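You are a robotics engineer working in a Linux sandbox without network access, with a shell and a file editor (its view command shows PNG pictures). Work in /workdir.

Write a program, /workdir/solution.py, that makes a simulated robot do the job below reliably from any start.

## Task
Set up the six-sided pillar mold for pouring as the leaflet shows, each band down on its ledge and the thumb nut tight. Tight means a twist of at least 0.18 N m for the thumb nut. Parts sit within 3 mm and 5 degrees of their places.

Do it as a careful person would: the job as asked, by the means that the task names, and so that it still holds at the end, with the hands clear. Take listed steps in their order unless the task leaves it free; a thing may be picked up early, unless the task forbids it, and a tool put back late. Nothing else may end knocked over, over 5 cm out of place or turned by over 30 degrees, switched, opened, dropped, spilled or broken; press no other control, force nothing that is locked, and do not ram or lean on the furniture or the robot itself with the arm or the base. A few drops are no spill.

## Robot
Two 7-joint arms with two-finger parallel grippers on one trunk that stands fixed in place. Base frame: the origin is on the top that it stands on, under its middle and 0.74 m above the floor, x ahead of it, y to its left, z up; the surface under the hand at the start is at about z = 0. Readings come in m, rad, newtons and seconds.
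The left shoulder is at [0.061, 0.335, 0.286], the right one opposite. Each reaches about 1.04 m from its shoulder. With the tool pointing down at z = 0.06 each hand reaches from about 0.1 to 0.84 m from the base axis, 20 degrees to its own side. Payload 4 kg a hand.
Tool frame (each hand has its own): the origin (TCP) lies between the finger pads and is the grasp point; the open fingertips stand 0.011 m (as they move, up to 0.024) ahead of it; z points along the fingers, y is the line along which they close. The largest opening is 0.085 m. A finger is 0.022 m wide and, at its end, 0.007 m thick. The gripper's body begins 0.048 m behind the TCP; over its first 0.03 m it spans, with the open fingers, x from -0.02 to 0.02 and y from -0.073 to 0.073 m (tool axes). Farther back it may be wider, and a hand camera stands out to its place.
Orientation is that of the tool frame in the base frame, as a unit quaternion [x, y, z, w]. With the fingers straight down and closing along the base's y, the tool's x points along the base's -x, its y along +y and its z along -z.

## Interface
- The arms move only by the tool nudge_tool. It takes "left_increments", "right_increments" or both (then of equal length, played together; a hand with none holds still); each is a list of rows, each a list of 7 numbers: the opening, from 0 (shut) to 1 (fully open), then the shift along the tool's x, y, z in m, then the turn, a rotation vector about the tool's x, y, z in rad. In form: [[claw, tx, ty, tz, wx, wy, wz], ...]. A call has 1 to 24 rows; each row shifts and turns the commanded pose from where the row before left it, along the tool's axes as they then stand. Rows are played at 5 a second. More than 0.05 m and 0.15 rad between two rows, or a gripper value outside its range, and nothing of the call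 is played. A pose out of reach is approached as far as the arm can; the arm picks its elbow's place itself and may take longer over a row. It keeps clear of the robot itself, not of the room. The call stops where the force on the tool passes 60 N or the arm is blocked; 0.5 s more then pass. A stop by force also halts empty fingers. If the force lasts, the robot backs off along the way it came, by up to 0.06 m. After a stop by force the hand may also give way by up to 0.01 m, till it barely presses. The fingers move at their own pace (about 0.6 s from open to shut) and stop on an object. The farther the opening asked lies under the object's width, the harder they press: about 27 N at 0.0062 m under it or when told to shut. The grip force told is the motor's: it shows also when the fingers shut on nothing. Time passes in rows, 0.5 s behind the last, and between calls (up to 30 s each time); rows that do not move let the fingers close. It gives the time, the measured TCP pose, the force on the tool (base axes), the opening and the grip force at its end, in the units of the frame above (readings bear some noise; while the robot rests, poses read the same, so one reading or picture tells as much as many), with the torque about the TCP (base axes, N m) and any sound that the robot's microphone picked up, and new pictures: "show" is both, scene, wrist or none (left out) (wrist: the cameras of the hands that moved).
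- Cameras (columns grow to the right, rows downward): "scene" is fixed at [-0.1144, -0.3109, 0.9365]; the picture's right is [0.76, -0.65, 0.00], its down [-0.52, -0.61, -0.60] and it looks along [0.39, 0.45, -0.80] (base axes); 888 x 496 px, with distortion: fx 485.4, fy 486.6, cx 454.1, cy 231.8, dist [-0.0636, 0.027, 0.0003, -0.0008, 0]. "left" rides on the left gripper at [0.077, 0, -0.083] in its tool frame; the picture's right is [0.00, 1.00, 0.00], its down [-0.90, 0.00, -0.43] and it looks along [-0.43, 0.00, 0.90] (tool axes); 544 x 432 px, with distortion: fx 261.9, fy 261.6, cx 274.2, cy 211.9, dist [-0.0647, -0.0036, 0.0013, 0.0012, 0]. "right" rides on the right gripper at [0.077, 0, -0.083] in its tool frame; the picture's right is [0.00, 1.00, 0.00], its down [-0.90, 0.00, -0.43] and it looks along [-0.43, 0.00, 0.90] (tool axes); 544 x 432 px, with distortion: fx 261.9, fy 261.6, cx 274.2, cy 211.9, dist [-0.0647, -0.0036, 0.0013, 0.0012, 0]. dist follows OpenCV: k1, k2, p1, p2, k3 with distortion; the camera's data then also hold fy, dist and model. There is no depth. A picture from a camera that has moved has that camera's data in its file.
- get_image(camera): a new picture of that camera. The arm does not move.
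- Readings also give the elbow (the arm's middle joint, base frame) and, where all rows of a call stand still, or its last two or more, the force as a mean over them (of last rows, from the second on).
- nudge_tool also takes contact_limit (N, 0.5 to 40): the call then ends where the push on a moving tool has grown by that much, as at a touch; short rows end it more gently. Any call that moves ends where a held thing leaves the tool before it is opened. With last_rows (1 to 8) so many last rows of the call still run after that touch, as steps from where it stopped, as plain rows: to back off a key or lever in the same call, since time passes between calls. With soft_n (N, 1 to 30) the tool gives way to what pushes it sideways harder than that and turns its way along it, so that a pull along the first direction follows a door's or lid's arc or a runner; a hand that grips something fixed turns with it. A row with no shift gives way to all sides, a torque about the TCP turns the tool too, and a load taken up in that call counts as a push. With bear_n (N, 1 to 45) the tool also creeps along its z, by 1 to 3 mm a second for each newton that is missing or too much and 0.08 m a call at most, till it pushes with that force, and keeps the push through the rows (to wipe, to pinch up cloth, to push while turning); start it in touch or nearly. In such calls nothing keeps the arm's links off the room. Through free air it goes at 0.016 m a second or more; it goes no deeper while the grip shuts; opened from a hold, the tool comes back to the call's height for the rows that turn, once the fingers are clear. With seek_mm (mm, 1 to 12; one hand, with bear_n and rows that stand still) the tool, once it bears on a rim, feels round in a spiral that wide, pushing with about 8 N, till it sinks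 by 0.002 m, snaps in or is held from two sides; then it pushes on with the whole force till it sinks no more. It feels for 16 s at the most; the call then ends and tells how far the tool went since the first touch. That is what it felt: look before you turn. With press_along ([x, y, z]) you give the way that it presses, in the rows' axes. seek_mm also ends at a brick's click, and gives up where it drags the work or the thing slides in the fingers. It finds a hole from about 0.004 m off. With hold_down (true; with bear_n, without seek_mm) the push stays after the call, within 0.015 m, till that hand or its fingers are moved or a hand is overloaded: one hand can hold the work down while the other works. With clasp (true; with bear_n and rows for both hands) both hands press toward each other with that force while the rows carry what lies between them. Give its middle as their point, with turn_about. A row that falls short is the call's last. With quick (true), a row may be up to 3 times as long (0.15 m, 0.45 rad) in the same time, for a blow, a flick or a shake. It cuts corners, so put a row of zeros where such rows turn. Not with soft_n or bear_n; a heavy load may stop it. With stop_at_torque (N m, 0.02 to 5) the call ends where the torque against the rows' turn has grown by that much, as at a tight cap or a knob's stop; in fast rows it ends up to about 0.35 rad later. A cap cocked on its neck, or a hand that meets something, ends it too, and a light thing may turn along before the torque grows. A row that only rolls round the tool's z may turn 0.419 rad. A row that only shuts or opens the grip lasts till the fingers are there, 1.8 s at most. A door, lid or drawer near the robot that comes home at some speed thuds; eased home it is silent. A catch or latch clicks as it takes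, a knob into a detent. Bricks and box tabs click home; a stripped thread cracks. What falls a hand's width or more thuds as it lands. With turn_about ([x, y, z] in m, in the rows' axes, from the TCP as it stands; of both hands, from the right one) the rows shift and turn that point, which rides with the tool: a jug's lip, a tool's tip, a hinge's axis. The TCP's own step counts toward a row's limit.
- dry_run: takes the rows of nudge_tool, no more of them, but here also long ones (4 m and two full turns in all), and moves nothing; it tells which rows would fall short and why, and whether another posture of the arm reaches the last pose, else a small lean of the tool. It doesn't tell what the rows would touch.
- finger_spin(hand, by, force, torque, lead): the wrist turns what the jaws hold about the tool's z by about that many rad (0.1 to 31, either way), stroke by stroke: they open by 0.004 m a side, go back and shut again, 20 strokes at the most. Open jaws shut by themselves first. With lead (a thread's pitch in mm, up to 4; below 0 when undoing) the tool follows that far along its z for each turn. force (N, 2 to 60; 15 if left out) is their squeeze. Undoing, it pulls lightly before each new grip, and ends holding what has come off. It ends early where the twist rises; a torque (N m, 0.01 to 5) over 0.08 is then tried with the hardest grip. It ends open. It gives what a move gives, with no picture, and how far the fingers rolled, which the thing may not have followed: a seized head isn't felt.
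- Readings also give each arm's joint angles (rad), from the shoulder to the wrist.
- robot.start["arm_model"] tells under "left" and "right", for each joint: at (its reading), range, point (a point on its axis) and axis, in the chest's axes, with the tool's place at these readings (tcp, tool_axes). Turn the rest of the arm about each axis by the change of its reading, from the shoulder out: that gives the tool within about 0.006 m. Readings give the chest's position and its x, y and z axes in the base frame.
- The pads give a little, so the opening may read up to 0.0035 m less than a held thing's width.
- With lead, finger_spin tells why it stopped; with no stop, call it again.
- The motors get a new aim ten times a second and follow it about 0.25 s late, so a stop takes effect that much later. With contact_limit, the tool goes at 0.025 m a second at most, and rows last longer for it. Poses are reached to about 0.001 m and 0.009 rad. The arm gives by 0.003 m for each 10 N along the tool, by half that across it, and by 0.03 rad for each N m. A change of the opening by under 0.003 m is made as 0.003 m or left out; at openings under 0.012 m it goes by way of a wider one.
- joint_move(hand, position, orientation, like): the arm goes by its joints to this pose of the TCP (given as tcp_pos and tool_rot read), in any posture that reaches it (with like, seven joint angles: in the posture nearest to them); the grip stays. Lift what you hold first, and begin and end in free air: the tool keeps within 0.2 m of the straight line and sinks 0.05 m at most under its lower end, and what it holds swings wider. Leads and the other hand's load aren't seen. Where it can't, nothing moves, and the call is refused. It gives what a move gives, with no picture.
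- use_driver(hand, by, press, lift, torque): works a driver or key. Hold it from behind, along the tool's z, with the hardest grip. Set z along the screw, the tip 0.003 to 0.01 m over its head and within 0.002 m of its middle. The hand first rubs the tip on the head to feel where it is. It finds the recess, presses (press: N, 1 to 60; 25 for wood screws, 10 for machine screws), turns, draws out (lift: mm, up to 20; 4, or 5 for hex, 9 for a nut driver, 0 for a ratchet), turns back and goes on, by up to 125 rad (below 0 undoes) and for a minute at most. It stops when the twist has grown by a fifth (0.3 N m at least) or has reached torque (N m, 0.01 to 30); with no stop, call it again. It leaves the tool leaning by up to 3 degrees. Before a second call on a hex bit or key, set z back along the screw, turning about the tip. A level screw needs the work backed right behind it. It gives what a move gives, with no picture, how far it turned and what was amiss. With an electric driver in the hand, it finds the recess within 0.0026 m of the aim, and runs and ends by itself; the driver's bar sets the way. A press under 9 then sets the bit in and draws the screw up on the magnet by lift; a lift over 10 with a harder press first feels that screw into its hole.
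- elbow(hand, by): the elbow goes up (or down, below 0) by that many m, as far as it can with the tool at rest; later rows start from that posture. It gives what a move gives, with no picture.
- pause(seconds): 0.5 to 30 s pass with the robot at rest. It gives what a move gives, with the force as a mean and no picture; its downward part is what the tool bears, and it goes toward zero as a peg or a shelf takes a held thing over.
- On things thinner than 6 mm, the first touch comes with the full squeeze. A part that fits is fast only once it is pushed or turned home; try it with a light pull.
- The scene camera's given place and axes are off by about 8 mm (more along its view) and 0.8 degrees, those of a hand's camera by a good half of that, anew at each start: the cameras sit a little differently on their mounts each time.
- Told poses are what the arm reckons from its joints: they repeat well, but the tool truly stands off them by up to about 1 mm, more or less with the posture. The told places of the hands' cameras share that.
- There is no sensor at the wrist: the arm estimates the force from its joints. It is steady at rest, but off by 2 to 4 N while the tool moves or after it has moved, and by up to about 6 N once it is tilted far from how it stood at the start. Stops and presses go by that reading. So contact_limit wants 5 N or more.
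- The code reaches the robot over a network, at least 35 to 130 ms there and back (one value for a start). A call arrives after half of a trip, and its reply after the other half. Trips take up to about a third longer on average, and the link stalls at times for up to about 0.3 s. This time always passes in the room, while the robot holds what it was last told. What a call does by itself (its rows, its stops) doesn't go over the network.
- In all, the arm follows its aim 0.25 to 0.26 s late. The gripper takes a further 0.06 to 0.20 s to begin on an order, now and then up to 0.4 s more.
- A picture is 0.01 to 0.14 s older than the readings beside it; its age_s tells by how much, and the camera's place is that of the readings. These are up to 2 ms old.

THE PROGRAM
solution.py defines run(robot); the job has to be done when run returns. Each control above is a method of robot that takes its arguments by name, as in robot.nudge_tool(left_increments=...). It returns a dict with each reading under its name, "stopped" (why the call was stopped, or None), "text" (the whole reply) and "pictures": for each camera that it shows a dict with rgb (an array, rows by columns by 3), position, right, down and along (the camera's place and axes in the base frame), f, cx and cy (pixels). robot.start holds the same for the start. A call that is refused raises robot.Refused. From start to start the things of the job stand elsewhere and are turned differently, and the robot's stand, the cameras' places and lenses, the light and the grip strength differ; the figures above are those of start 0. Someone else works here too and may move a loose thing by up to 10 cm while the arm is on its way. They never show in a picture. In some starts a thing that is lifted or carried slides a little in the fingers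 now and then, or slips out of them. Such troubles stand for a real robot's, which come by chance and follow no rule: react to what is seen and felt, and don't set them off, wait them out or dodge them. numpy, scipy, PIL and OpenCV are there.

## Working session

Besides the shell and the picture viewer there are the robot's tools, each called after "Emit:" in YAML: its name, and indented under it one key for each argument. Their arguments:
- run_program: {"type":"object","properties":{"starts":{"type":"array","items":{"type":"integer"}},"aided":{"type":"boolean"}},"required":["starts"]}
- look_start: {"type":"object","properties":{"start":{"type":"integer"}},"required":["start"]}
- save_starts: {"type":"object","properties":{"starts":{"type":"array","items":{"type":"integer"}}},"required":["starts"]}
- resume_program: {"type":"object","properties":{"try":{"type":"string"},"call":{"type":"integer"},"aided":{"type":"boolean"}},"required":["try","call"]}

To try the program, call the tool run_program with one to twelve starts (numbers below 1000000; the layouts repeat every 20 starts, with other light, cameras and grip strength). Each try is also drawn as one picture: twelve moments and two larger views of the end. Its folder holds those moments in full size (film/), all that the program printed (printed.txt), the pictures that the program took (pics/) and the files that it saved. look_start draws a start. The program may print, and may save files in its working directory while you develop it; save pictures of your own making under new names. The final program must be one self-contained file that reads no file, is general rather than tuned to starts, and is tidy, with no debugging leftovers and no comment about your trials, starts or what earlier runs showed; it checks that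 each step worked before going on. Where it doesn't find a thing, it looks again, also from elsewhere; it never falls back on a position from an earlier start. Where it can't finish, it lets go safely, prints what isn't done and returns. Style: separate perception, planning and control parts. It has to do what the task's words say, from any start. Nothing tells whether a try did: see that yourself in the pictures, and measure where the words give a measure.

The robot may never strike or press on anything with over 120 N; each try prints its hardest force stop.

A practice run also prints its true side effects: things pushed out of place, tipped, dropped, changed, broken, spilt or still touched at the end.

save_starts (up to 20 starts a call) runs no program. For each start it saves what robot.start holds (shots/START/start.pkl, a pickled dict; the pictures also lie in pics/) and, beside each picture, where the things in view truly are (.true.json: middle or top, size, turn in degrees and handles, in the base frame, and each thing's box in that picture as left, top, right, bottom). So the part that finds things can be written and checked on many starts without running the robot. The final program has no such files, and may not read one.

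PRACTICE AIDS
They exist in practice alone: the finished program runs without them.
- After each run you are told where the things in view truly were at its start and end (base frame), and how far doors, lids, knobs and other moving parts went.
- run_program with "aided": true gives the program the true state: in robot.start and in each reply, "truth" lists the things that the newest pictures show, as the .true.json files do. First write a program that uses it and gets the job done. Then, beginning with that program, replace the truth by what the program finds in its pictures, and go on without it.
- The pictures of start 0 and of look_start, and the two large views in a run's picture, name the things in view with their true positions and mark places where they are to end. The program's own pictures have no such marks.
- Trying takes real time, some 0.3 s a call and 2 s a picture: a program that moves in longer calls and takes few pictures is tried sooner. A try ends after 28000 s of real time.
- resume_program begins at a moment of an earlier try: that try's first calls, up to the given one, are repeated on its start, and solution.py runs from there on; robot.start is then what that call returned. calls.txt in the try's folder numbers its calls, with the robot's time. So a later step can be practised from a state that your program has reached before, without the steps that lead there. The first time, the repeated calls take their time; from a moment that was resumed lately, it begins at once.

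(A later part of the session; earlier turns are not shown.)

```bash
cd /workdir && cat src/40_planning.py
```

```text
# ======================================================================================
# Planning
# ======================================================================================

HEADROOM = 0.155    # whatever travels sideways stays this high, above all loose parts
STRADDLE = 0.0125   # an opening that passes the pin


class Arm:
    """The reach of one arm, taken as a shoulder, a raised elbow and a wrist."""

    NEAREST, FARTHEST = 0.255, 0.720
    MOST_TWIST, MOST_BEND = 2.6, 1.9

    def __init__(self, start, side):
        model = start["arm_model"][side]
        points = np.array(model["point"])
        self.side = side
        self.outward = 1.0 if side == "left" else -1.0
        self.shoulder = start["chest position"] + points[1] @ np.array(start["chest axes"])
        self.upper, self.fore = norm(points[3] - points[1]), norm(points[5] - points[3])
        self.hand = norm(model["tcp"] - points[5])
        self.pedestal = post(0.058, self.shoulder[2] + 0.06, 0.0, *self.shoulder[:2])
        self.rest = tool_pose((0.35, 0.51 * self.outward, 0.42), 0.5 * self.outward)

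    def wrist(self, T):
        return T[..., :3, 3] - self.hand * T[..., :3, 2]

    def elbow(self, T):
        span = self.wrist(T) - self.shoulder
        length, ahead = norm(span)[..., None], unit(span)
        along = (self.upper ** 2 - self.fore ** 2 + length ** 2) / (2 * length)
        rise = np.sqrt(np.maximum(self.upper ** 2 - along ** 2, 0))
        return self.shoulder + along * ahead + rise * unit(UP - ahead * ahead[..., 2:])

    def bearing(self, T):
        span = self.wrist(T) - self.shoulder
        return np.arctan2(span[..., 1], span[..., 0])

    def strain(self, T, with_twist=True):
        """Near 0 for an easy pose, over 1 for one that is out of reach."""
        span, y, z = self.wrist(T) - self.shoulder, T[..., :3, 1], T[..., :3, 2]
        forearm, across = unit(self.wrist(T) - self.elbow(T)), unit(np.cross(span, UP))
        sideways, straightness = dot(across, z), dot(forearm, z)
        untwisted = across - (sideways / (1 + straightness))[..., None] * (forearm + z)
        twist = np.arctan2(dot(np.cross(untwisted, y), z), dot(untwisted, y))
        stretch = (2 * norm(span) - self.NEAREST - self.FARTHEST) / (self.FARTHEST - self.NEAREST)
        return np.max([np.abs(stretch), np.arccos(np.clip(straightness, -1, 1)) / self.MOST_BEND,
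                       with_twist * (np.abs(twist) + 1.5 * np.abs(sideways)) / self.MOST_TWIST], axis=0)

    def eased(self, T, elbow_ahead=False):
        """The pose moved level, to or from the shoulder, until it is well in reach."""
        span = self.wrist(T) - self.shoulder
        least = max((self.NEAREST + 0.01) ** 2 - span[2] ** 2,
                    elbow_ahead * (self.fore ** 2 - (span[2] - self.upper) ** 2), 0.01)
        most = max((self.FARTHEST - 0.015) ** 2 - span[2] ** 2, least)
        radius = norm(span[:2])
        return shift(*span[:2] * (np.clip(radius, least ** 0.5, most ** 0.5) / radius - 1)) @ T

    def balls(self, poses):
        """Balls along the forearm and the upper arm's far half, for each pose."""
        elbow, wrist = self.elbow(poses), self.wrist(poses)
        centres = [elbow + t * (wrist - elbow) for t in np.linspace(0, 1, 6)]
        centres += [elbow + t * (self.shoulder - elbow) for t in (0.17, 0.33, 0.5)]
        return np.stack(centres, 1), np.full(len(centres), 0.062)

    def blocks(self, T, elbow):
        """This arm as an obstacle to the other."""
        return [self.pedestal, rod(self.shoulder, elbow, 0.06), rod(elbow, self.wrist(T), 0.06),
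                rod(self.wrist(T), T[:3, 3], 0.06), Block(T, 0.07, 0.035, 0.045, -0.2, 0.0)]


def clearance(centres, radii, blocks):
    """The least gap between balls and blocks, for each pose."""
    gaps = [np.min(block.distance(centres) - radii, axis=-1) for block in blocks]
    return np.min(gaps, axis=0) if gaps else np.full(len(centres), np.inf)


def hand_clearance(arm, poses, opening, blocks, load=None):
    """The least gap of the arm, its hand and its load to the blocks, for each pose."""
    poses = np.reshape(poses, (-1, 4, 4))
    pads, rest = hand_balls(round(opening, 3))
    balls = np.concatenate([pads, rest])
    if load:
        points = apply(load.T, load.kind.solid.sample(0.015)[0])
        balls = np.concatenate([balls, np.pad(points, ((0, 0), (0, 1)))])
    return np.min([clearance(apply(poses, balls[:, :3]), balls[:, 3], blocks + [arm.pedestal]),
                   clearance(*arm.balls(poses), blocks),
                   np.min(apply(poses, rest[:, :3])[..., 2] - rest[:, 3], axis=-1)], axis=0)


def lowest_point(T, opening, load=None):
    balls = np.concatenate(hand_balls(round(opening, 3)))
    low = np.min(apply(T, balls[:, :3])[:, 2] - balls[:, 3])
    return min(low, apply(T @ load.T, load.kind.solid.triangles)[..., 2].min()) if load else low


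def plan_route(arm, start, twist, goal, opening, blocks, load=None):
    """Poses that lead up from the start, across and down to the goal, or None.

    The hand turns the way round that its wrist allows: twist is how far it is turned now.
    """
    angles, last = tool_angles(start), tool_angles(goal)
    twist += wrap(angles[0] - arm.bearing(start) - twist)
    last[0] = angles[0] + wrap(arm.bearing(goal) - arm.bearing(start)) + wrap(last[0] - arm.bearing(goal)) - twist
    rises = [HEADROOM - lowest_point(T, opening, load) + T[2, 3] for T in (start, goal)]
    at_ends = hand_clearance(arm, [start, goal], opening, blocks, load).min()
    detours = [[]] + [[(x, y * arm.outward)] for x, y in ((0.33, 0.10), (0.27, 0.0), (0.45, 0.15), (0.36, 0.30))]
    best, best_gap = None, 0.0
    for detour, elbow_ahead, more in itertools.product(detours, (True, False), (0.0, 0.05, 0.10, 0.16, 0.22)):
        heights = [max(T[2, 3], max(rises) + more) for T in (start, goal)]
        corners = np.array([(*start[:2, 3], heights[0]), *[(*xy, max(heights)) for xy in detour],
                            (*goal[:2, 3], heights[1])])
        lengths = np.concatenate([[0], np.cumsum(norm(np.diff(corners, axis=0)) + 1e-6)])
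        count = int(max(lengths[-1] / 0.035, np.abs(last - angles).sum() / 0.13)) + 2
        across = [arm.eased(tool_pose([np.interp(t * lengths[-1], lengths, c) for c in corners.T],
                                      *(angles + t * (last - angles))), elbow_ahead)
                  for t in np.linspace(0, 1, count)]
        route = [T for A, B in zip([start] + across, across + [goal]) if max(gap(A, B)) > 1e-4 for T in line(A, B)]
        if not route:
            return [goal]
        if arm.strain(np.array(route), False).max() > max(1.0, arm.strain(start, False)) + 0.01:
            continue
        gaps = hand_clearance(arm, route, opening, blocks, load)
        room = np.minimum(*[at_ends + 0.3 * norm(np.array(route)[:, :3, 3] - T[:3, 3]) for T in (start, goal)])
        if np.all(gaps >= np.minimum(0.03, room - 0.002)):
            return route
        if gaps.min() > best_gap:
            best, best_gap = route, gaps.min()
    return best


def survey_poses(arm, round_number):
    """Poses high over the table from which the hand's camera sees its half of the work."""
    places = [(0.36, 0.38, 90), (0.56, 0.34, 90), (0.56, 0.10, 60), (0.40, 0.14, 20), (0.21, 0.06, 0),
              (0.36, 0.20, -100), (0.55, 0.02, -110)]
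    return [tool_pose((x, y * arm.outward, 0.35), yaw * arm.outward * DEG) for x, y, yaw in places]


def raised(T, height):
    return shift(z=height) @ T


@dataclass(eq=False)
class Grasp:
    """A way to take a thing: which arm, how the thing will sit in the tool, how wide to open."""

    arm: Arm
    thing: Thing
    hold: np.ndarray
    opening: float

    @property
    def pick(self):
        return self.thing.T @ inverse(self.hold)

    @property
    def near(self):
        """The pose from which the open fingers come straight down."""
        top = apply(self.thing.T, self.thing.kind.solid.triangles)[..., 2].max()
        return raised(self.pick, top + 0.015 - lowest_point(self.pick, self.opening))

    @property
    def hover(self):
        return self.arm.eased(raised(self.near, HEADROOM + 0.01 - lowest_point(self.near, OPEN)))


class Planner:
    """Chooses grasps, seats, resting spots and viewpoints that the arms reach freely."""

    TILTS = np.array([0, 8, -8, 16, -16, 24, -24]) * DEG

    def __init__(self, arms, scene):
        self.arms, self.scene = arms, scene
        self.shunned = []   # tool poses that did not work out

    def obstacles(self, arm, things=None):
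        other, = [each for each in self.arms if each is not arm]
        unseen = [] if self.scene.leaflet else [Block(np.eye(4), 2.0, 2.0, 0.0, 0.0, 0.29)]
        things = self.scene.things if things is None else things
        return (MAST + unseen + other.blocks(other.rest, other.elbow(other.rest))
                + [block for thing in things for block in thing.blocks])

    def effort(self, arm, poses):
        """The cost of standing at these poses; infinite if one is out of reach."""
        strain = arm.strain(np.array(poses)).max()
        shunned = sum(each is arm and np.all(np.less(gap(T, poses[0]), (0.03, 0.1))) for each, T in self.shunned)
        return np.inf if strain > 1 else strain ** 6 + 5 * lean_of(poses[0] @ FINGERS_DOWN) + 3 * shunned

    def crowding(self, arm, poses, opening, blocks, load=None):
        """The cost of passing close to things; infinite if it is too close."""
        room = hand_clearance(arm, poses, opening, blocks, load).min()
        return np.inf if room < 0.004 else 2 * max(0.0, 1 - room / 0.02) ** 2

    def seats(self, kind):
        """The poses, in the foot's frame, in which a part is at home."""
        halves = [part for part in self.scene.built if part.kind is HALF]
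        if kind is HALF and halves:
            yaws = [SIXTH * round(yaw_of(halves[0].T) / SIXTH) + np.pi]
        else:
            yaws = np.arange(6) * SIXTH
        centre = self.scene.pin_tip[:2] if kind in (SEAL, CAP, NUT) else (0, 0)
        return [shift(*centre, kind.seat) @ turn(yaw) for yaw in yaws]

    def over_mold(self, kind):
        """The height of a part's underside at which it clears what is built."""
        return max(kind.entry, 0.142 if self.scene.built else 0.0) + 0.014

    def seat_for(self, arm, load):
        """(cost, seat) of the easiest way to put a held part in."""
        kind, scene, options = load.kind, self.scene, []
        for seat in self.seats(kind):
            poses = [scene.foot.T @ raised(seat, height - kind.seat) @ inverse(load.T)
                     for height in np.linspace(kind.release, self.over_mold(kind), 4)]
            if lean_of(poses[0] @ FINGERS_DOWN) <= kind.most_tilt + 3 * DEG:
                options.append((self.effort(arm, poses), seat, poses))
        best, blocks = (np.inf, None), [block for part in scene.mold for block in part.blocks]
        for cost, seat, poses in sorted(options, key=lambda option: option[0]):
            if cost < best[0] and hand_clearance(arm, poses, kind.width, blocks).min() > 0:
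                others = [thing for thing in scene.screens + scene.loose if thing is not load.origin]
                cost += self.crowding(arm, poses, let_go_opening(kind), self.obstacles(arm, others))
                best = min(best, (cost, seat), key=lambda option: option[0])
        return best

    def grasps(self, thing):
        """(cost, grasp) for each way in which an arm reaches a thing, cheapest first."""
        kind, found = thing.kind, []
        for (point, closing), side, tilt in itertools.product(kind.holds, (1, -1), self.TILTS):
            closing = side * thing.T[:3, :3] @ closing
            if abs(closing[2]) > 0.3:
                continue
            T = tool_pose(apply(thing.T, point), np.arctan2(closing[0], -closing[1]), tilt)
            T = T @ shift(z=PAD_DEPTH - fingertip(kind.width))
            T = raised(T, max(0.0, 0.0028 - lowest_point(T, kind.width)))
            for arm, (margin, haste) in itertools.product(self.arms, ((0.024, 0.0), (0.012, 0.5))):
                grasp = Grasp(arm, thing, inverse(T) @ thing.T, min(OPEN, kind.width + margin))
                found.append((self.effort(arm, [T, grasp.near]) + haste, grasp))
        return sorted((option for option in found if option[0] < np.inf), key=lambda option: option[0])

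    def approach(self, grasp):
        """The cost of how closely the open hand passes other things on its way to a grasp."""
        others = [thing for thing in self.scene.things if thing is not grasp.thing]
        blocks = self.obstacles(grasp.arm, others)
        poses = line(grasp.hover, grasp.near) + line(grasp.near, grasp.pick, 0.015)
        return (self.crowding(grasp.arm, poses, grasp.opening, blocks)
                + self.crowding(grasp.arm, [grasp.hover, raised(grasp.hover, 0.08)], OPEN, blocks))

    def cheapest(self, thing, onward):
        """(cost, grasp) of the best grasp, given what onward(arm, load) says the rest will cost."""
        best = (np.inf, None)
        for cost, grasp in self.grasps(thing):
            if cost >= best[0]:
                break
            cost += self.approach(grasp)
            if cost < best[0]:
                cost += onward(grasp.arm, Thing(thing.kind, grasp.hold, True, thing))[0]
                best = min(best, (cost, grasp), key=lambda option: option[0])
        return best

    def grasp_for(self, things):
        """The best grasp of one of these things: to put it in, or else to set it down in a better place."""
        for onward in (self.seat_for, self.spot_for):
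            _, grasp = min((self.cheapest(thing, onward) for thing in things), key=lambda option: option[0])
            if grasp:
                return grasp
        return None

    def spots(self, load):
        """Free places on the table between the mast and the foot's far side, the roomiest first."""
        scene = self.scene
        grid = np.array(list(itertools.product(np.arange(0.2, 0.56, 0.03), np.arange(-0.27, 0.28, 0.03), [0.005])))
        blocks = self.obstacles(self.arms[0], [thing for thing in scene.things if thing is not load.origin])
        room = clearance(grid[:, None], 0.0, blocks)
        merit = np.minimum(room, 0.11) - 0.15 * norm(grid[:, :2] - (0.36, 0.0))
        return [grid[i, :2] for i in np.argsort(-merit) if room[i] > 0.06]

    def spot_for(self, arm, load):
        """(cost, pose) of a place on the table from which a held part can be taken anew and put in."""
        others = [thing for thing in self.scene.things if thing is not load.origin]
        blocks, tries = self.obstacles(arm, others), 0
        for spot in self.spots(load):
            options = []
            for yaw in np.arange(12) * SIXTH / 2:
                T = shift(*spot) @ turn(yaw)
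                poses = [raised(T, height) @ inverse(load.T) for height in (0.0, 0.04)]
                options.append((self.effort(arm, poses), T, poses))
            for cost, T, poses in sorted(options, key=lambda option: option[0])[:3]:
                if cost < np.inf:
                    cost += self.crowding(arm, poses, let_go_opening(load.kind), blocks)
                if cost < np.inf:
                    tries += 1
                    with self.scene.supposing(load.origin, Thing(load.kind, T)) as thing:
                        cost += self.cheapest(thing, self.seat_for)[0]
                if cost < np.inf or tries >= 6:
                    return cost, T
        return np.inf, None

    def views(self, arm, point, height, count, yaw_now):
        """Up to count poses from which a hand's camera sees a point from different sides."""
        bearing, blocks, options = arm.bearing(tool_pose(point, 0.0)), self.obstacles(arm), []
        for twist in np.linspace(-2.2, 2.2, 11):
            for tilt in (0.2, 0.0, -0.25):
                T = tool_pose(point, bearing + twist, tilt) @ shift(z=-(height - point[2]) / np.cos(tilt))
                if gap(T, arm.eased(T))[0] < 0.05:
                    T = arm.eased(T)
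                if arm.strain(T) < 1 and hand_clearance(arm, T, OPEN, blocks)[0] > 0.025:
                    options.append((twist, T))
                    break
        chosen, now = [], wrap(yaw_now - bearing)
        while options and len(chosen) < count:
            apart = [min([abs(twist - other) for other, _ in chosen] + [0.7 * count]) for twist, _ in options]
            chosen.append(options.pop(np.argmax(np.array(apart) - [0.1 * abs(twist - now) for twist, _ in options])))
            now = chosen[-1][0]
        return [T for _, T in chosen]

    def push_on_seal(self, tilts, heights):
        """(arm, turn of the tool) for fingertips that straddle the pin and follow it down between two heights."""
        others, options = self.scene.screens + self.scene.loose + [self.scene.foot], []
        pin = self.scene.mold[1].blocks
        for arm, tilt, yaw in itertools.product(self.arms, tilts, np.arange(24) * SIXTH / 4):
            R = tool_pose((0, 0, 0), yaw, tilt)
            poses = [self.fingers_on_pin(R, height) for height in np.linspace(min(heights), 0.175, 6)]
            options.append((self.effort(arm, poses), arm, R, poses))
        best = (np.inf, None, None)
        for cost, arm, R, poses in sorted(options, key=lambda option: option[0]):
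            if cost < best[0] and hand_clearance(arm, poses, STRADDLE, pin).min() > 0.002:
                cost += self.crowding(arm, poses, STRADDLE, self.obstacles(arm, others))
                best = min(best, (cost, arm, R), key=lambda option: option[0])
        return best[1:]

    def fingers_on_pin(self, R, height):
        """The tool pose, turned as R, whose fingertips' lowest part is on the pin's axis at a height."""
        corner = (PAD_HALF_WIDTH * np.clip(-10 * R[2, 0], -1, 1), 0.0, fingertip(STRADDLE))
        axis = apply(self.scene.foot.T, (*self.scene.pin_tip[:2], height))
        return shift(*axis - apply(R, corner)) @ R


def let_go_opening(kind):
    return min(OPEN, max(STRADDLE, kind.width + 0.01 + 0.2 * kind.width))
```

```bash
cd /workdir && cat src/50_control.py dev/tail.py dev/load.py
```

```text
# ======================================================================================
# Control
# ======================================================================================


class Setback(Exception):
    """A step did not work out. The job goes on from what the cameras then show."""


class Hand:
    """Moves one arm and reads its sensors."""

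    def __init__(self, robot, readings, arm, mount):
        self.robot, self.readings, self.arm, self.mount = robot, readings, arm, mount
        self.side = arm.side
        self.asked = OPEN   # the opening that the rows carry
        self.load = None

    def reading(self, name):
        return np.array(self.readings[f"{self.side}_{name}"])

    @property
    def pose(self):
        return pose(self.reading("tcp_pos"), Rotation.from_quat(self.reading("tool_rot")).as_rotvec())

    @property
    def opening(self):
        return float(self.reading("opening"))

    @property
    def twist(self):
        joints = self.reading("joint angles")
        return -self.arm.outward * (joints[6] + joints[4] * np.cos(joints[5]))

    def call(self, control, **arguments):
        try:
            reply = getattr(self.robot, control)(**arguments)
        except self.robot.Refused as refusal:
            raise Setback(f"{control} was refused: {refusal}")
        self.readings.update(reply)
        return reply

    def play(self, steps, **options):
        """Plays steps given in the tool's frame, up to a stop. Returns the last reply."""
        rows = [[self.asked / OPEN, *map(float, step[:3, 3]), *map(float, rotvec_of(step))] for step in steps]
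        for first in range(0, len(rows), 24):
            reply = self.call("nudge_tool", **{f"{self.side}_increments": rows[first:first + 24]}, **options)
            if reply["stopped"]:
                break
        return reply

    def follow(self, poses, **options):
        """Goes through poses. Returns why it was stopped, if it was."""
        return self.play([inverse(A) @ B for A, B in zip([self.pose] + poses, poses)], **options)["stopped"]

    def travel(self, poses):
        stopped = self.follow(poses)
        if stopped:
            raise Setback(f"the {self.side} hand was stopped: {stopped}")

    def settle(self, goal, within=0.3 * MM):
        """Goes straight to a pose close by and corrects what is left of the error."""
        for _ in range(4):
            distance, angle = gap(self.pose, goal)
            if distance + 0.08 * angle < within + 0.15 * MM:
                break
            self.travel(line(self.pose, goal, 0.025, 0.1))
        distance, angle = gap(self.pose, goal)
        if distance > within + 2 * MM or angle > 3 * DEG:
            raise Setback(f"the {self.side} hand did not get to its place")

    def feel(self, goal, force):
        """Goes straight towards a pose until something resists with a force."""
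        for _ in range(4):
            before = self.pose
            stopped = self.follow(line(before, goal, 0.005, 0.05), contact_limit=force)
            if not stopped or gap(before, self.pose)[0] < 2.5 * MM or gap(self.pose, goal)[0] < 3.5 * MM:
                break

    def lift(self, height):
        self.follow(line(self.pose, raised(self.pose, height), 0.015))

    def grip(self, opening):
        self.asked = opening
        self.play([np.eye(4)] * 2)

    def raise_elbow(self):
        if norm(self.arm.elbow(self.pose) - self.reading("elbow")) > 0.1:
            self.call("elbow", hand=self.side, by=0.3)

    def look(self):
        reply = self.play([np.eye(4)], show="wrist")
        return Picture(reply["pictures"][self.side], self.pose, self.mount, self.opening)

    def effort_at_rest(self):
        """Force and torque on the tool once it stands still."""
        self.call("pause", seconds=0.6)
        return self.reading("mean force"), self.reading("torque")


class Job:
    """The steps of the leaflet, each checked before the next begins."""

    SETBACKS = 9            # allowed for each step
    TWIST_NEEDED = 0.18

    def __init__(self, robot):
        self.scene, readings = Scene(), dict(robot.start)
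        arms = [Arm(robot.start, side) for side in ("left", "right")]
        self.hands = {arm: Hand(robot, readings, arm, self.scene.mounts[arm.side]) for arm in arms}
        self.planner = Planner(arms, self.scene)
        self.hand = None    # the one at work; the other waits out of the way

    # ---- Getting about ----

    def go(self, goal):
        """Takes the working hand to a pose by a free way."""
        hand = self.hand
        other, = [each for each in self.hands.values() if each is not hand]
        blocks = self.planner.obstacles(hand.arm) + other.arm.blocks(other.pose, other.reading("elbow"))
        route = plan_route(hand.arm, hand.pose, hand.twist, goal, max(hand.opening, hand.asked), blocks, hand.load)
        try:
            if route is None:
                raise Setback(f"the {hand.side} hand has no free way")
            hand.travel(route)
            hand.raise_elbow()
            hand.settle(goal, 3 * MM)
        except Setback:
            self.planner.shunned.append((hand.arm, goal))
            raise

    def park(self):
        if self.hand:
            self.go(self.hand.arm.rest)
            self.hand = None

    def use(self, arm):
        if self.hand is not self.hands[arm]:
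            self.park()
        self.hand = self.hands[arm]
        return self.hand

    def look_from(self, poses):
        pictures = []
        for T in poses:
            self.go(T)
            pictures.append(self.hand.look())
            self.hand.asked = OPEN
        return pictures

    def look_at(self, point, height, count):
        """Pictures of a point from different sides, by the working hand or else by the other."""
        for arm in sorted(self.hands, key=lambda arm: self.hands[arm] is not self.hand):
            views = self.planner.views(arm, point, height, count, tool_angles(self.hands[arm].pose)[0])
            if len(views) == count:
                self.use(arm)
                return self.look_from(views)
        raise Setback("there is no free place to look from")

    # ---- Finding things ----

    def get_ready(self):
        for hand in self.hands.values():
            hand.lift(max(0.0, 0.35 - hand.pose[2, 3]))
        for hand in sorted(self.hands.values(), key=lambda hand: -abs(hand.pose[1, 3])):
            self.use(hand.arm)
        self.park()

    def survey(self, kinds):
        """Looks over the whole table for the leaflet, the foot and loose parts of these kinds."""
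        scene, pictures = self.scene, []
        for arm in self.hands:
            self.use(arm)
            pictures += self.look_from(survey_poses(arm, len(self.planner.shunned)))
        if not scene.leaflet:
            scene.find_leaflet(pictures)
        scene.loose = []
        scene.find_foot(pictures)
        if not scene.foot:
            raise Setback("the foot is not to be seen")
        if not scene.built:
            pictures += self.look_closely_at_foot()
            scene.calibrate(pictures)
        missing = scene.find_parts(pictures, kinds)
        if not scene.built:
            scene.adjust(pictures, [scene.foot] + [thing for thing in scene.loose if thing.kind is not HALF])
        return missing

    def look_closely_at_foot(self):
        pictures = []
        for arm in list(self.hands)[::-1]:
            self.use(arm)
            pictures += self.look_from(self.planner.views(arm, self.scene.foot.middle, 0.2, 3, 0.0))
        return pictures

    # ---- Taking a part ----

    def hover_over(self, kind):
        """Brings a hand over a loose part of this kind, and returns the grasp for it as it now lies."""
        scene = self.scene
        for _ in range(4):
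            grasp = self.planner.grasp_for([thing for thing in scene.loose if thing.kind is kind])
            if not grasp:
                scene.loose = [thing for thing in scene.loose if thing.kind is not kind]
                raise Setback(f"there is no way to take the {kind.name}")
            hand, planned = self.use(grasp.arm), grasp.pick
            hand.asked = OPEN
            self.go(grasp.hover)
            picture = hand.look()
            if not scene.look_for([picture], grasp.thing):
                self.lose(grasp.thing)
            scene.check_round(picture, grasp.thing)
            if np.all(np.less(gap(planned, grasp.pick), (0.008, 8 * DEG))) and self.planner.approach(grasp) < np.inf:
                return grasp, picture
        raise Setback(f"the {kind.name} does not stay in its place")

    def lose(self, thing):
        self.scene.loose.remove(thing)
        self.last_seen = thing.middle
        raise Setback(f"the {thing.kind.name} is not where it was")

    def take(self, kind):
        grasp, overview = self.hover_over(kind)
        hand, thing, scene = self.hand, grasp.thing, self.scene
        hand.asked = grasp.opening
        hand.travel(line(hand.pose, grasp.near, 0.03))
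        picture = hand.look()
        if not scene.track([picture], thing):
            hand.travel(line(hand.pose, grasp.hover))
            raise Setback(f"the {kind.name} does not show between the fingers")
        scene.track([picture, overview], thing)
        hand.settle(grasp.near)
        hand.feel(grasp.pick, 10)
        if hand.pose[2, 3] > grasp.pick[2, 3] + 2.5 * MM:
            self.planner.shunned.append((hand.arm, grasp.pick))
            raise Setback(f"the fingers met something above the {kind.name}")
        hand.settle(grasp.pick, 0.6 * MM)
        x, _, z = (inverse(hand.pose) @ grasp.pick)[:3, 3]
        hand.grip(kind.squeeze)
        scene.loose.remove(thing)
        hand.load = Thing(kind, shift(x, 0, z) @ grasp.hold, held=True)
        hand.lift(0.03)
        self.check_load()

    def check_load(self):
        """Looks how the part sits in the working hand. Returns the picture."""
        hand, kind = self.hand, self.hand.load.kind
        picture = hand.look()
        if not (-0.007 < hand.opening - kind.width < 0.004 and self.scene.track_load(picture, hand.load)):
            self.last_seen, hand.load = apply(hand.pose, hand.load.middle), None
            raise Setback(f"the {kind.name} is not in the hand")
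        return picture

    def let_go(self):
        """Opens the fingers and draws them up clear. Returns the part as it was left."""
        hand, kind = self.hand, self.hand.load.kind
        thing = Thing(kind, hand.pose @ hand.load.T)
        hand.grip(let_go_opening(kind))
        hand.load = None
        top = max(apply(each.T, each.kind.solid.triangles)[..., 2].max() for each in [thing] + self.scene.mold
                  if norm((each.middle - thing.middle)[:2]) < 0.04)
        hand.lift(top + 0.015 - lowest_point(hand.pose, hand.opening))
        hand.asked = OPEN
        return thing

    def set_down(self, spot):
        """Stands the held part on the table."""
        hand = self.hand
        self.go(raised(spot, 0.03) @ inverse(hand.load.T))
        self.check_load()
        hand.settle(raised(spot, 0.008) @ inverse(hand.load.T))
        hand.feel(raised(spot, -0.002) @ inverse(hand.load.T), 8)
        if (hand.pose @ hand.load.T)[2, 3] > 3 * MM:
            raise Setback(f"the {hand.load.kind.name} met something above the table")
        thing = self.let_go()
        self.scene.loose.append(Thing(thing.kind, shift(*thing.T[:2, 3]) @ turn(yaw_of(thing.T))))

    # ---- Putting a part in ----

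    def tool_for(self, seat, height, aside=(0.0, 0.0)):
        """The tool pose that has the held part over its seat, with its underside at a height."""
        load = self.hand.load
        return self.scene.foot.T @ seat @ shift(*aside, height - load.kind.seat) @ inverse(load.T)

    def load_height(self):
        return (self.hand.pose @ self.hand.load.T)[2, 3]

    def aim(self):
        """Measures the held part and the foot in one picture."""
        if not self.scene.track([self.check_load()], self.scene.foot, self.hand.load):
            self.foot_lost = True
            raise Setback("the foot is not where it was")

    def put_in(self, seat):
        """Lowers the held part to where it is let go. If it meets a rim, it tries close beside."""
        hand, kind = self.hand, self.hand.load.kind
        outward = np.array([0.0, 0.004 if kind is HALF else 0.0])
        self.go(self.tool_for(seat, self.planner.over_mold(kind), outward))
        self.aim()
        hand.settle(self.tool_for(seat, self.planner.over_mold(kind), outward), 0.8 * MM)
        for aside in TRIES:
            hand.feel(self.tool_for(seat, kind.entry + 0.006, outward), 10)
            self.aim()
            hand.settle(self.tool_for(seat, kind.entry + 0.004, outward + aside))
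            if kind is HALF:
                hand.feel(self.tool_for(seat, 0.034, outward + aside), 10)
                if self.load_height() < 0.037:
                    hand.feel(self.tool_for(seat, 0.033, 0.15 * outward + aside), 10)
            if kind is not HALF or self.load_height() < 0.037:
                hand.feel(self.tool_for(seat, kind.release - 1.5 * MM, 0.08 * outward + aside), PUSH.get(kind, 12))
            if self.load_height() < kind.release + SLACK.get(kind, 2 * MM):
                return
            print(f"the {kind.name} stopped {(self.load_height() - kind.release) / MM:.1f} mm high")
            hand.lift(kind.entry + 0.006 - self.load_height())
        raise Setback(f"the {kind.name} does not go in")

    def press_seal(self):
        """Slides the seal down the pin: with level fingertips at first, then leaning past the pin's top."""
        bottom = SEAL.seat + 0.024
        for tilts, top, end in (((0.0,), 0.168, 0.105), ((-30 * DEG, 30 * DEG), 0.112, bottom - 0.002)):
            arm, R = self.planner.push_on_seal(tilts, (top, end))
            if not arm:
                raise Setback("there is no way to push the seal")
            hand = self.use(arm)
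            hand.asked = OPEN
            self.go(raised(self.planner.fingers_on_pin(R, 0.168), 0.02))
            self.scene.track([hand.look()], self.scene.foot)
            hand.grip(STRADDLE)
            hand.settle(self.planner.fingers_on_pin(R, 0.172))
            for aside in [(0, 0)] * 2 + list(0.8 * TRIES[1:7]):
                goal = shift(*aside) @ self.planner.fingers_on_pin(R, end)
                hand.follow(line(hand.pose, raised(goal, -0.008), 0.004), contact_limit=40)
                left = hand.pose[2, 3] - goal[2, 3]
                print(f"seal push: {left / MM:.1f} mm left", hand.reading("force"))
                if left < 3.5 * MM:
                    break
            hand.travel(line(hand.pose, self.planner.fingers_on_pin(R, 0.18), 0.02))
            hand.asked = OPEN

    def tighten(self):
        """Runs the held nut down and tightens it."""
        hand = self.hand
        for _ in range(6):
            reply = hand.call("finger_spin", hand=hand.side, by=31, force=15, torque=0.3, lead=0.8)
            print("spin", reply["stopped"], reply.get("fingers rolled"), hand.pose[2, 3])
            if reply["stopped"]:
                break

    def confirm(self, kind, seat):
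        """Checks by sight that a part sits in its place, and counts it as built in."""
        scene = self.scene
        pictures = self.look_at(apply(scene.foot.T, (0, 0, 0.07)), 0.19, 2)
        part = scene.find_on_mold(pictures, kind, seat)
        if not part:
            raise Setback(f"the {kind.name} does not show on the mold")
        part.T = inverse(scene.foot.T) @ part.T
        error = inverse(seat) @ part.T
        print(f"{kind.name}: {np.round(error[:3, 3] / MM, 1)} mm, {np.round(rotvec_of(error) / DEG, 1)} degrees")
        scene.built.append(part)

    def build_in(self, kind):
        hand = self.hand
        if not (hand and hand.load):
            self.take(kind)
        hand = self.hand
        _, seat = self.planner.seat_for(hand.arm, hand.load)
        if seat is None:
            _, spot = self.planner.spot_for(hand.arm, hand.load)
            self.set_down(spot)
            return self.build_in(kind)
        self.put_in(seat)
        if kind is NUT:
            self.tighten()
        self.let_go()
        if kind is SEAL:
            self.press_seal()
        self.confirm(kind, seat)

    def run(self):
        self.get_ready()
        print("missing", [kind.name for kind in self.survey(ORDER)])
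        for kind in ORDER:
            self.build_in(kind)
        self.park()


TRIES = np.array([(0.0, 0.0)] + [(radius * np.cos(a), radius * np.sin(a))
                                 for radius in (0.001, 0.002) for a in np.array([0, 3, 1, 4, 2, 5]) * SIXTH])
PUSH = {SEAL: 20}
SLACK = {SEAL: 5 * MM, NUT: 1.2 * MM}


def run(robot):
    Job(robot).run()


# ---- development hooks ----
import pickle, traceback
_LOG = []; _TRUTH = {}; _N = [0]
_NAMES = {'mold foot': FOOT, 'wick pin': PIN, 'mold seal': SEAL, 'mold half': HALF, 'wide band': WIDE_BAND, 'narrow band': NARROW_BAND, 'centering cap': CAP, 'thumb nut': NUT}
_call = Hand.call
def _c(self, control, **a):
    r = _call(self, control, **a); _N[0] += 1
    if r.get('pictures') and self.side in r['pictures']:
        d = dict(r['pictures'][self.side]); d.update(hand=self.side, tcp=self.pose, opening=self.opening, truth=r.get('truth'), call=_N[0], tag=' '.join(f.name for f in traceback.extract_stack()[-6:-2]))
        _snap(); _LOG.append(d)
    if r['stopped'] and 'contact' not in str(r['stopped']) or _VERB: _say('   #%d' % _N[0], control, 'stopped:', r['stopped'], self.reading('force'))
    return r
Hand.call = _c
_VERB = False
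def _snap():
    if _LOG and 'scene' not in _LOG[-1] and _JOB:
        j = _JOB[0]
        _LOG[-1]['scene'] = [(t.kind.name, t.T, t.held) for t in j.scene.things + [h.load for h in j.hands.values() if h.load]] + _EXTRA
        _LOG[-1]['mount'] = j.scene.mounts[_LOG[-1]['hand']].T
_JOB = []; _EXTRA = []; _OUT = []
def _say(*a):
    _OUT.append(' '.join(str(x) for x in a))
_print = print
def print(*a):
    _say('>', *a)
    _print(*a)
def _wrap(cls, name, after=None):
    f = getattr(cls, name)
    def g(self, *a, **k):
        r = f(self, *a, **k)
        if after: after(self, r, *a)
        return r
    setattr(cls, name, g)
def _load(sc, r, picture, load):
    _snap()
    d = load.T @ inverse(getattr(load, '_first', load.T)); load._first = getattr(load, '_first', load.T)
    _say('   #%d load %s %s agr %.2f open %.4f drift %s %s' % (_N[0], load.kind.name, r, agreement(sight([picture], load)), _JOB[0].hand.opening, np.round((load.T[:3, 3] - load._first[:3, 3]) / MM, 1), np.round(rotvec_of(d) / DEG, 1)))
_wrap(Scene, 'track_load', _load)
_wrap(Scene, 'track', lambda sc, r, pictures, thing, *a: _say('   #%d track %s %s %s %.1f agr %.2f' % (_N[0], thing.kind.name, r, np.round(thing.T[:2, 3] / MM, 1), yaw_of(thing.T) / DEG, agreement(sight(pictures, thing, sc.others(thing) + [x for x in a if x])))))
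_wrap(Hand, 'feel', lambda h, r, goal, f: _say('   #%d feel left %s F %s' % (_N[0], np.round((h.pose[:3, 3] - goal[:3, 3]) / MM, 1), h.reading('force'))))
def run(robot):
    np.set_printoptions(precision=3, suppress=True, linewidth=200)
    job = Job(robot); _JOB.append(job)
    try: job.run()
    except Exception:
        _print(traceback.format_exc()[-700:])
    _snap()
    pickle.dump(_LOG, open('shots.pkl', 'wb')); open('log.txt', 'w').write('\n'.join(_OUT) + '\n')
import glob,pickle,sys,time
for _f in sorted(glob.glob('/workdir/src/*.py')): exec(compile(open(_f).read(),_f,'exec'))
np.set_printoptions(precision=3,suppress=True,linewidth=200)
def sheet(ims,n,path):
    ims=list(ims)
    while len(ims)%n: ims.append(ims[0]*0)
    cv2.imwrite(path,np.vstack([np.hstack(ims[i:i+n]) for i in range(0,len(ims),n)]))
NAMES={'mold foot':FOOT,'wick pin':PIN,'mold seal':SEAL,'mold half':HALF,'wide band':WIDE_BAND,'narrow band':NARROW_BAND,'centering cap':CAP,'thumb nut':NUT,'leaflet':LEAFLET}
def true_things(truths):
    out={}
    for t in truths:
        if t['name'] in NAMES:
            k=NAMES[t['name']]; T=shift(*t['centre'][:2])@turn(t['yaw']*DEG)
            if k is HALF: T=T@shift(0,-0.0142)
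            out[(t['name'],round(t['centre'][0],2),round(t['centre'][1],2))]=Thing(k,T)
    return list(out.values())
def survey(n):
    S=pickle.load(open(glob.glob(f'/workdir/runs/01[67]_start{n}/shots.pkl')[0],'rb')); M={'left':Mount(),'right':Mount()}
    P=[Picture(s,s['tcp'],M[s['hand']],s['opening']) for s in S]
    for p,s in zip(P,S): p.tag=s['tag']; p.side=s['hand']
    return P,M,true_things([t for s in S for t in s['truth']])
def draw(p,things,scale=2,gam=0.7,others=()):
    im=cv2.resize((255*(p.rgb[:,:,::-1]/255.)**gam).astype(np.uint8),None,fx=scale,fy=scale,interpolation=cv2.INTER_CUBIC); U=[]
    for t in things:
        s=Sighting(p,t,list(things)+list(others))
        if len(s.points)==0: continue
        u=s.pixels(s.frame())[0]; U.append(u)
        for q in u: cv2.circle(im,tuple(int(v) for v in ((q+0.5)*scale-0.5)*16),10,(0,255,0) if not t.held else (255,0,255),-1,cv2.LINE_AA,4)
    return im,(np.concatenate(U)*scale if U else None)
def crop(im,u,size=400):
    c=(u.min(0)+u.max(0))/2; h=max(int((u.max(0)-u.min(0)).max()/2+20),60)
    o=cv2.getRectSubPix(im,(2*h,2*h),(float(c[0]),float(c[1]))); return cv2.resize(o,(size,size),interpolation=cv2.INTER_AREA if 2*h>size else cv2.INTER_CUBIC)
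def err(a,b):
    return (a.T[:2,3]-b.T[:2,3])/MM, wrap(yaw_of(a.T)-yaw_of(b.T),a.kind.period or 1e-9)/DEG
```

```bash
cd /workdir && ls runs/018_start122 && cat runs/018_start122/log.txt | cut -c1-220 | head -120
```

```text
calls.txt
film
film.png
log.txt
pics
printed.txt
shots.pkl
solution.py
> missing []
   #56 track wick pin True [403.8 206.3] 33.1 agr 0.62
   #56 track wick pin True [403.7 206.2] 33.2 agr 0.65
   #61 feel left [-0.1 -0.   0.1] F [ 0.2 -0.2 -0.3]
   #64 load wick pin True agr 0.63 open 0.0048 drift [0. 0. 0.] [0. 0. 0.]
   #66 load wick pin True agr 0.71 open 0.0048 drift [ 0.1 -0.1 -0.1] [ 0.1 -0.  -0.1]
   #66 track foot True [392.9  24.2] 48.4 agr 0.67
   #68 feel left [ 0.7  0.2 -0.2] F [ 1.   0.5 -0.3]
   #69 load wick pin True agr 0.69 open 0.0048 drift [ 0.3 -0.  -0.3] [ 0.1 -0.  -0.1]
   #69 track foot True [392.5  24.2] 48.4 agr 0.64
   #74 feel left [ 0.7 -0.4  2.4] F [ 0.5 -0.8  4.8]
   #80 track foot True [392.8  24.4] 48.4 agr 0.69
> wick pin: [0.  0.4 0.5] mm, [-0.1  0.  -0.3] degrees
   #87 track seal True [312.4 288.4] 18.5 agr 0.72
   #87 track seal True [312.5 288.3] 18.4 agr 0.77
   #92 feel left [-0.6 -0.  -0.3] F [-2.6  3.1  1.4]
   #99 load seal True agr 0.67 open 0.0396 drift [0. 0. 0.] [0. 0. 0.]
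   #101 load seal True agr 0.69 open 0.0396 drift [-0.3  0.2  0.3] [ 0.2 -1.   0.1]
   #101 track foot True [393.1  23.2] 48.4 agr 0.73
   #106 feel left [ 0.2 -0.1 -0.1] F [-1.6  0.1  1. ]
   #107 load seal True agr 0.68 open 0.0396 drift [-0.3  0.2  0.3] [ 0.2 -1.2  0.2]
   #107 track foot True [392.9  23.2] 48.4 agr 0.71
   #112 feel left [0.7 0.6 6.2] F [-3.7 -1.  11.4]
   #118 track foot True [393.2  23.6] 48.4 agr 0.52
> seal push: 0.6 mm left [-1.5  3.5 15.7]
   #128 track foot True [392.2  22.8] 48.7 agr 0.65
> seal push: 9.0 mm left [-12.1  -1.6  47.5]
   #136 nudge_tool stopped: stopped in row 3 (right hand): the force on the tool passed its limit at 62 N (the readings are from after the stop); the commanded pose is now the measured one [-2.9  0.7  4.7]
> seal push: 9.0 mm left [-2.9  0.7  4.7]
> seal push: 0.6 mm left [-9.2 -1.8 27.8]
   #142 track foot True [393.   23.6] 48.3 agr 0.72
> seal: [ 0.2 -0.8 -0.3] mm, [0.1 0.4 0.3] degrees
   #147 track mold half True [277.  107.2] 83.9 agr 0.67
   #147 track mold half True [277.1 107.2] 84.0 agr 0.68
   #152 feel left [-0.5  0.6  0.4] F [-1.8  0.   3.2]
   #159 load mold half True agr 0.66 open 0.0029 drift [0. 0. 0.] [0. 0. 0.]
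   #161 load mold half True agr 0.62 open 0.0029 drift [-0.  -0.2 -1. ] [ 0.1 -0.3  0.1]
   #161 track foot True [393.2  23.5] 48.6 agr 0.69
   #163 feel left [ 0.2  0.7 -0.8] F [-3.2  0.7  1.6]
   #164 load mold half True agr 0.60 open 0.0029 drift [ 0.3 -0.2 -1.6] [ 0.1 -0.3 -0.1]
   #164 track foot True [393.3  23.6] 48.6 agr 0.72
   #169 feel left [-0.1 -0.1 -0.8] F [-1.4 -1.1  1.6]
   #170 feel left [-0.6 -0.2  0.6] F [-0.7  1.6 -0.3]
   #171 nudge_tool stopped: stopped in row 4 (right hand): the force on the tool changed by as much as was asked; the commanded pose now lies on the row's line, as far along as the tool got [-1.9  0.6  4.1]
   #172 feel left [-0.3  0.6  4.1] F [-3.7  0.5 11.4]
> the mold half stopped 2.7 mm high
   #174 feel left [-0.2  0.7  0.4] F [-0.7  1.4 -1.9]
   #175 load mold half True agr 0.60 open 0.0029 drift [ 0.6 -0.1 -1.6] [ 0.1 -0.1 -0.2]
   #175 track foot True [393.3  23.6] 48.5 agr 0.73
   #180 feel left [-0.4  0.1 -0.1] F [-2.5  1.7  1.6]
   #181 feel left [ 0.5  0.4 -0.2] F [-3.4  2.7 -0.2]
   #182 feel left [0.2 0.3 4.1] F [-4.6  0.1  8.6]
> the mold half stopped 2.7 mm high
   #184 feel left [ 0.2 -0.2 -0.6] F [-2.2  3.  -1.8]
   #185 load mold half True agr 0.63 open 0.0029 drift [ 0.4  0.  -1.7] [-0.  -0.3 -0.1]
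   #185 track foot True [393.4  23.6] 48.5 agr 0.72
   #190 feel left [ 0.1 -0.1  0. ] F [-2.3 -1.5  1.3]
   #191 feel left [ 0.2  0.4 -0.2] F [-2.5  0.7  1.4]
   #192 feel left [-0.2  0.9  4.3] F [-3.5  3.2  7.9]
> the mold half stopped 2.9 mm high
   #194 feel left [ 0.1 -0.4  0.9] F [ 0.5  1.1 -1.5]
   #195 load mold half True agr 0.62 open 0.0029 drift [ 1.6 -0.  -1.7] [ 0.   0.3 -0.2]
   #195 track foot True [393.2  23.9] 48.5 agr 0.72
   #200 feel left [ 0.4 -0.9 -0.1] F [-1.4  1.7  0.3]
   #201 feel left [-0.5  0.1 -0.3] F [-1.3  1.1  0. ]
   #202 nudge_tool stopped: stopped in row 3 (right hand): the force on the tool changed by as much as was asked; the commanded pose now lies on the row's line, as far along as the tool got [-1.8 -0.3  4.8]
   #203 feel left [0.4 0.8 4.1] F [-0.6  0.  10.5]
> the mold half stopped 2.7 mm high
   #205 feel left [ 0.4  1.2 -0.1] F [-1.6 -0.8 -0.6]
   #206 load mold half True agr 0.61 open 0.0029 drift [ 1.5  0.1 -1.7] [-0.   0.3 -0.2]
   #206 track foot True [393.3  23.7] 48.5 agr 0.72
   #211 feel left [ 0.3 -0.8  0.3] F [-2.4  4.1  0.5]
   #212 feel left [-0.9  0.5  0.3] F [-3.2  1.5  2. ]
   #213 feel left [-0.4  0.2  4.3] F [-5.1  1.6 11.3]
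> the mold half stopped 3.0 mm high
   #215 feel left [-0.1  0.6 -0.3] F [-1.1  1.7  1.2]
   #216 load mold half True agr 0.61 open 0.0029 drift [ 1.9 -0.4 -1.6] [ 0.2  0.5 -0.2]
   #216 track foot True [393.2  23.6] 48.5 agr 0.72
   #221 feel left [ 0.1 -0.3  0.1] F [-2.2  2.5  0.1]
   #222 feel left [ 0.1 -0.5 -0.2] F [-1.7  2.  -0.2]
   #223 feel left [0.2 1.2 3.9] F [-1.2  0.1  9.2]
> the mold half stopped 2.5 mm high
   #225 feel left [0.5 0.4 0.1] F [-1.4  2.  -0.5]
   #226 load mold half True agr 0.60 open 0.0029 drift [ 2.4  0.1 -1.7] [-0.   0.8 -0.2]
   #226 track foot True [393.3  23.3] 48.5 agr 0.72
   #231 feel left [ 0.  -0.4  0.4] F [-1.2  0.1  2.9]
   #232 feel left [ 0.3  0.5 -0.1] F [-3.3  0.6  1.5]
   #233 feel left [-0.3  0.6  4.2] F [-5.3  1.7  9.2]
> the mold half stopped 2.7 mm high
   #235 feel left [-0.   0.3  0.6] F [-1.8  3.3  0.2]
   #236 load mold half True agr 0.61 open 0.0029 drift [ 2.6 -0.  -1.8] [ 0.   0.9 -0.3]
   #236 track foot True [393.3  23.7] 48.4 agr 0.72
   #241 feel left [ 0.1  0.6 -0.1] F [-0.8 -0.7  0.7]
   #242 feel left [-0.6 -0.4  0.1] F [-2.2  0.   1. ]
   #243 feel left [-0.  -0.4  4.4] F [-3.  -0.6 11.2]
> the mold half stopped 3.1 mm high
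   #245 feel left [ 0.2 -0.2 -0.6] F [-2.   1.6 -1.1]
   #246 load mold half True agr 0.64 open 0.0029 drift [ 1.9 -0.2 -1.8] [ 0.1  0.6 -0.1]
   #246 track foot True [393.3  23.5] 48.5 agr 0.72
   #251 feel left [-0.1  0.1 -0.4] F [-1.9  0.2  2.3]
   #252 feel left [-0.8  0.6  0.9] F [-2.4  1.4  3.1]
   #253 feel left [-0.4  1.1  4.4] F [-3.5  3.7  9.6]
> the mold half stopped 3.0 mm high
   #255 feel left [-0.5  0.2  0.1] F [-1.   1.3 -1.4]
   #256 load mold half True agr 0.65 open 0.0029 drift [ 4.8 -0.4 -1.3] [0.2 2.3 0.2]
   #256 track foot True [393.5  23.6] 48.5 agr 0.71
   #261 feel left [ 1.1 -0.4 -0.7] F [-3.3  0.9  3.8]
   #262 feel left [-0.8  0.4 -0.2] F [-2.3  0.6  2.7]
   #263 feel left [1.1 0.2 3.7] F [-2.1  0.9  6.4]
> the mold half stopped 2.2 mm high
   #265 feel left [ 0.6  0.5 -0.6] F [-0.8  0.  -0.9]
   #266 load mold half True agr 0.62 open 0.0029 drift [ 4.9  0.2 -1.8] [-0.1  2.3 -0.1]
   #266 track foot True [393.6  23.6] 48.5 agr 0.72
   #271 feel left [ 0.5 -0.1  0.1] F [-1.6  1.1  0.5]
   #272 feel left [0.4 0.7 0.2] F [-3.2  0.8  2. ]
   #273 feel left [-0.8  0.3  4.3] F [-3.2  3.5  8.8]
> the mold half stopped 2.9 mm high
   #275 feel left [-0.1  0.9  0.1] F [-0.1  0.9 -1.5]
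   #276 load mold half True agr 0.65 open 0.0029 drift [ 6.2 -0.4 -1.8] [ 0.2  3.  -0. ]
   #276 track foot True [393.6  23.6] 48.4 agr 0.71
```

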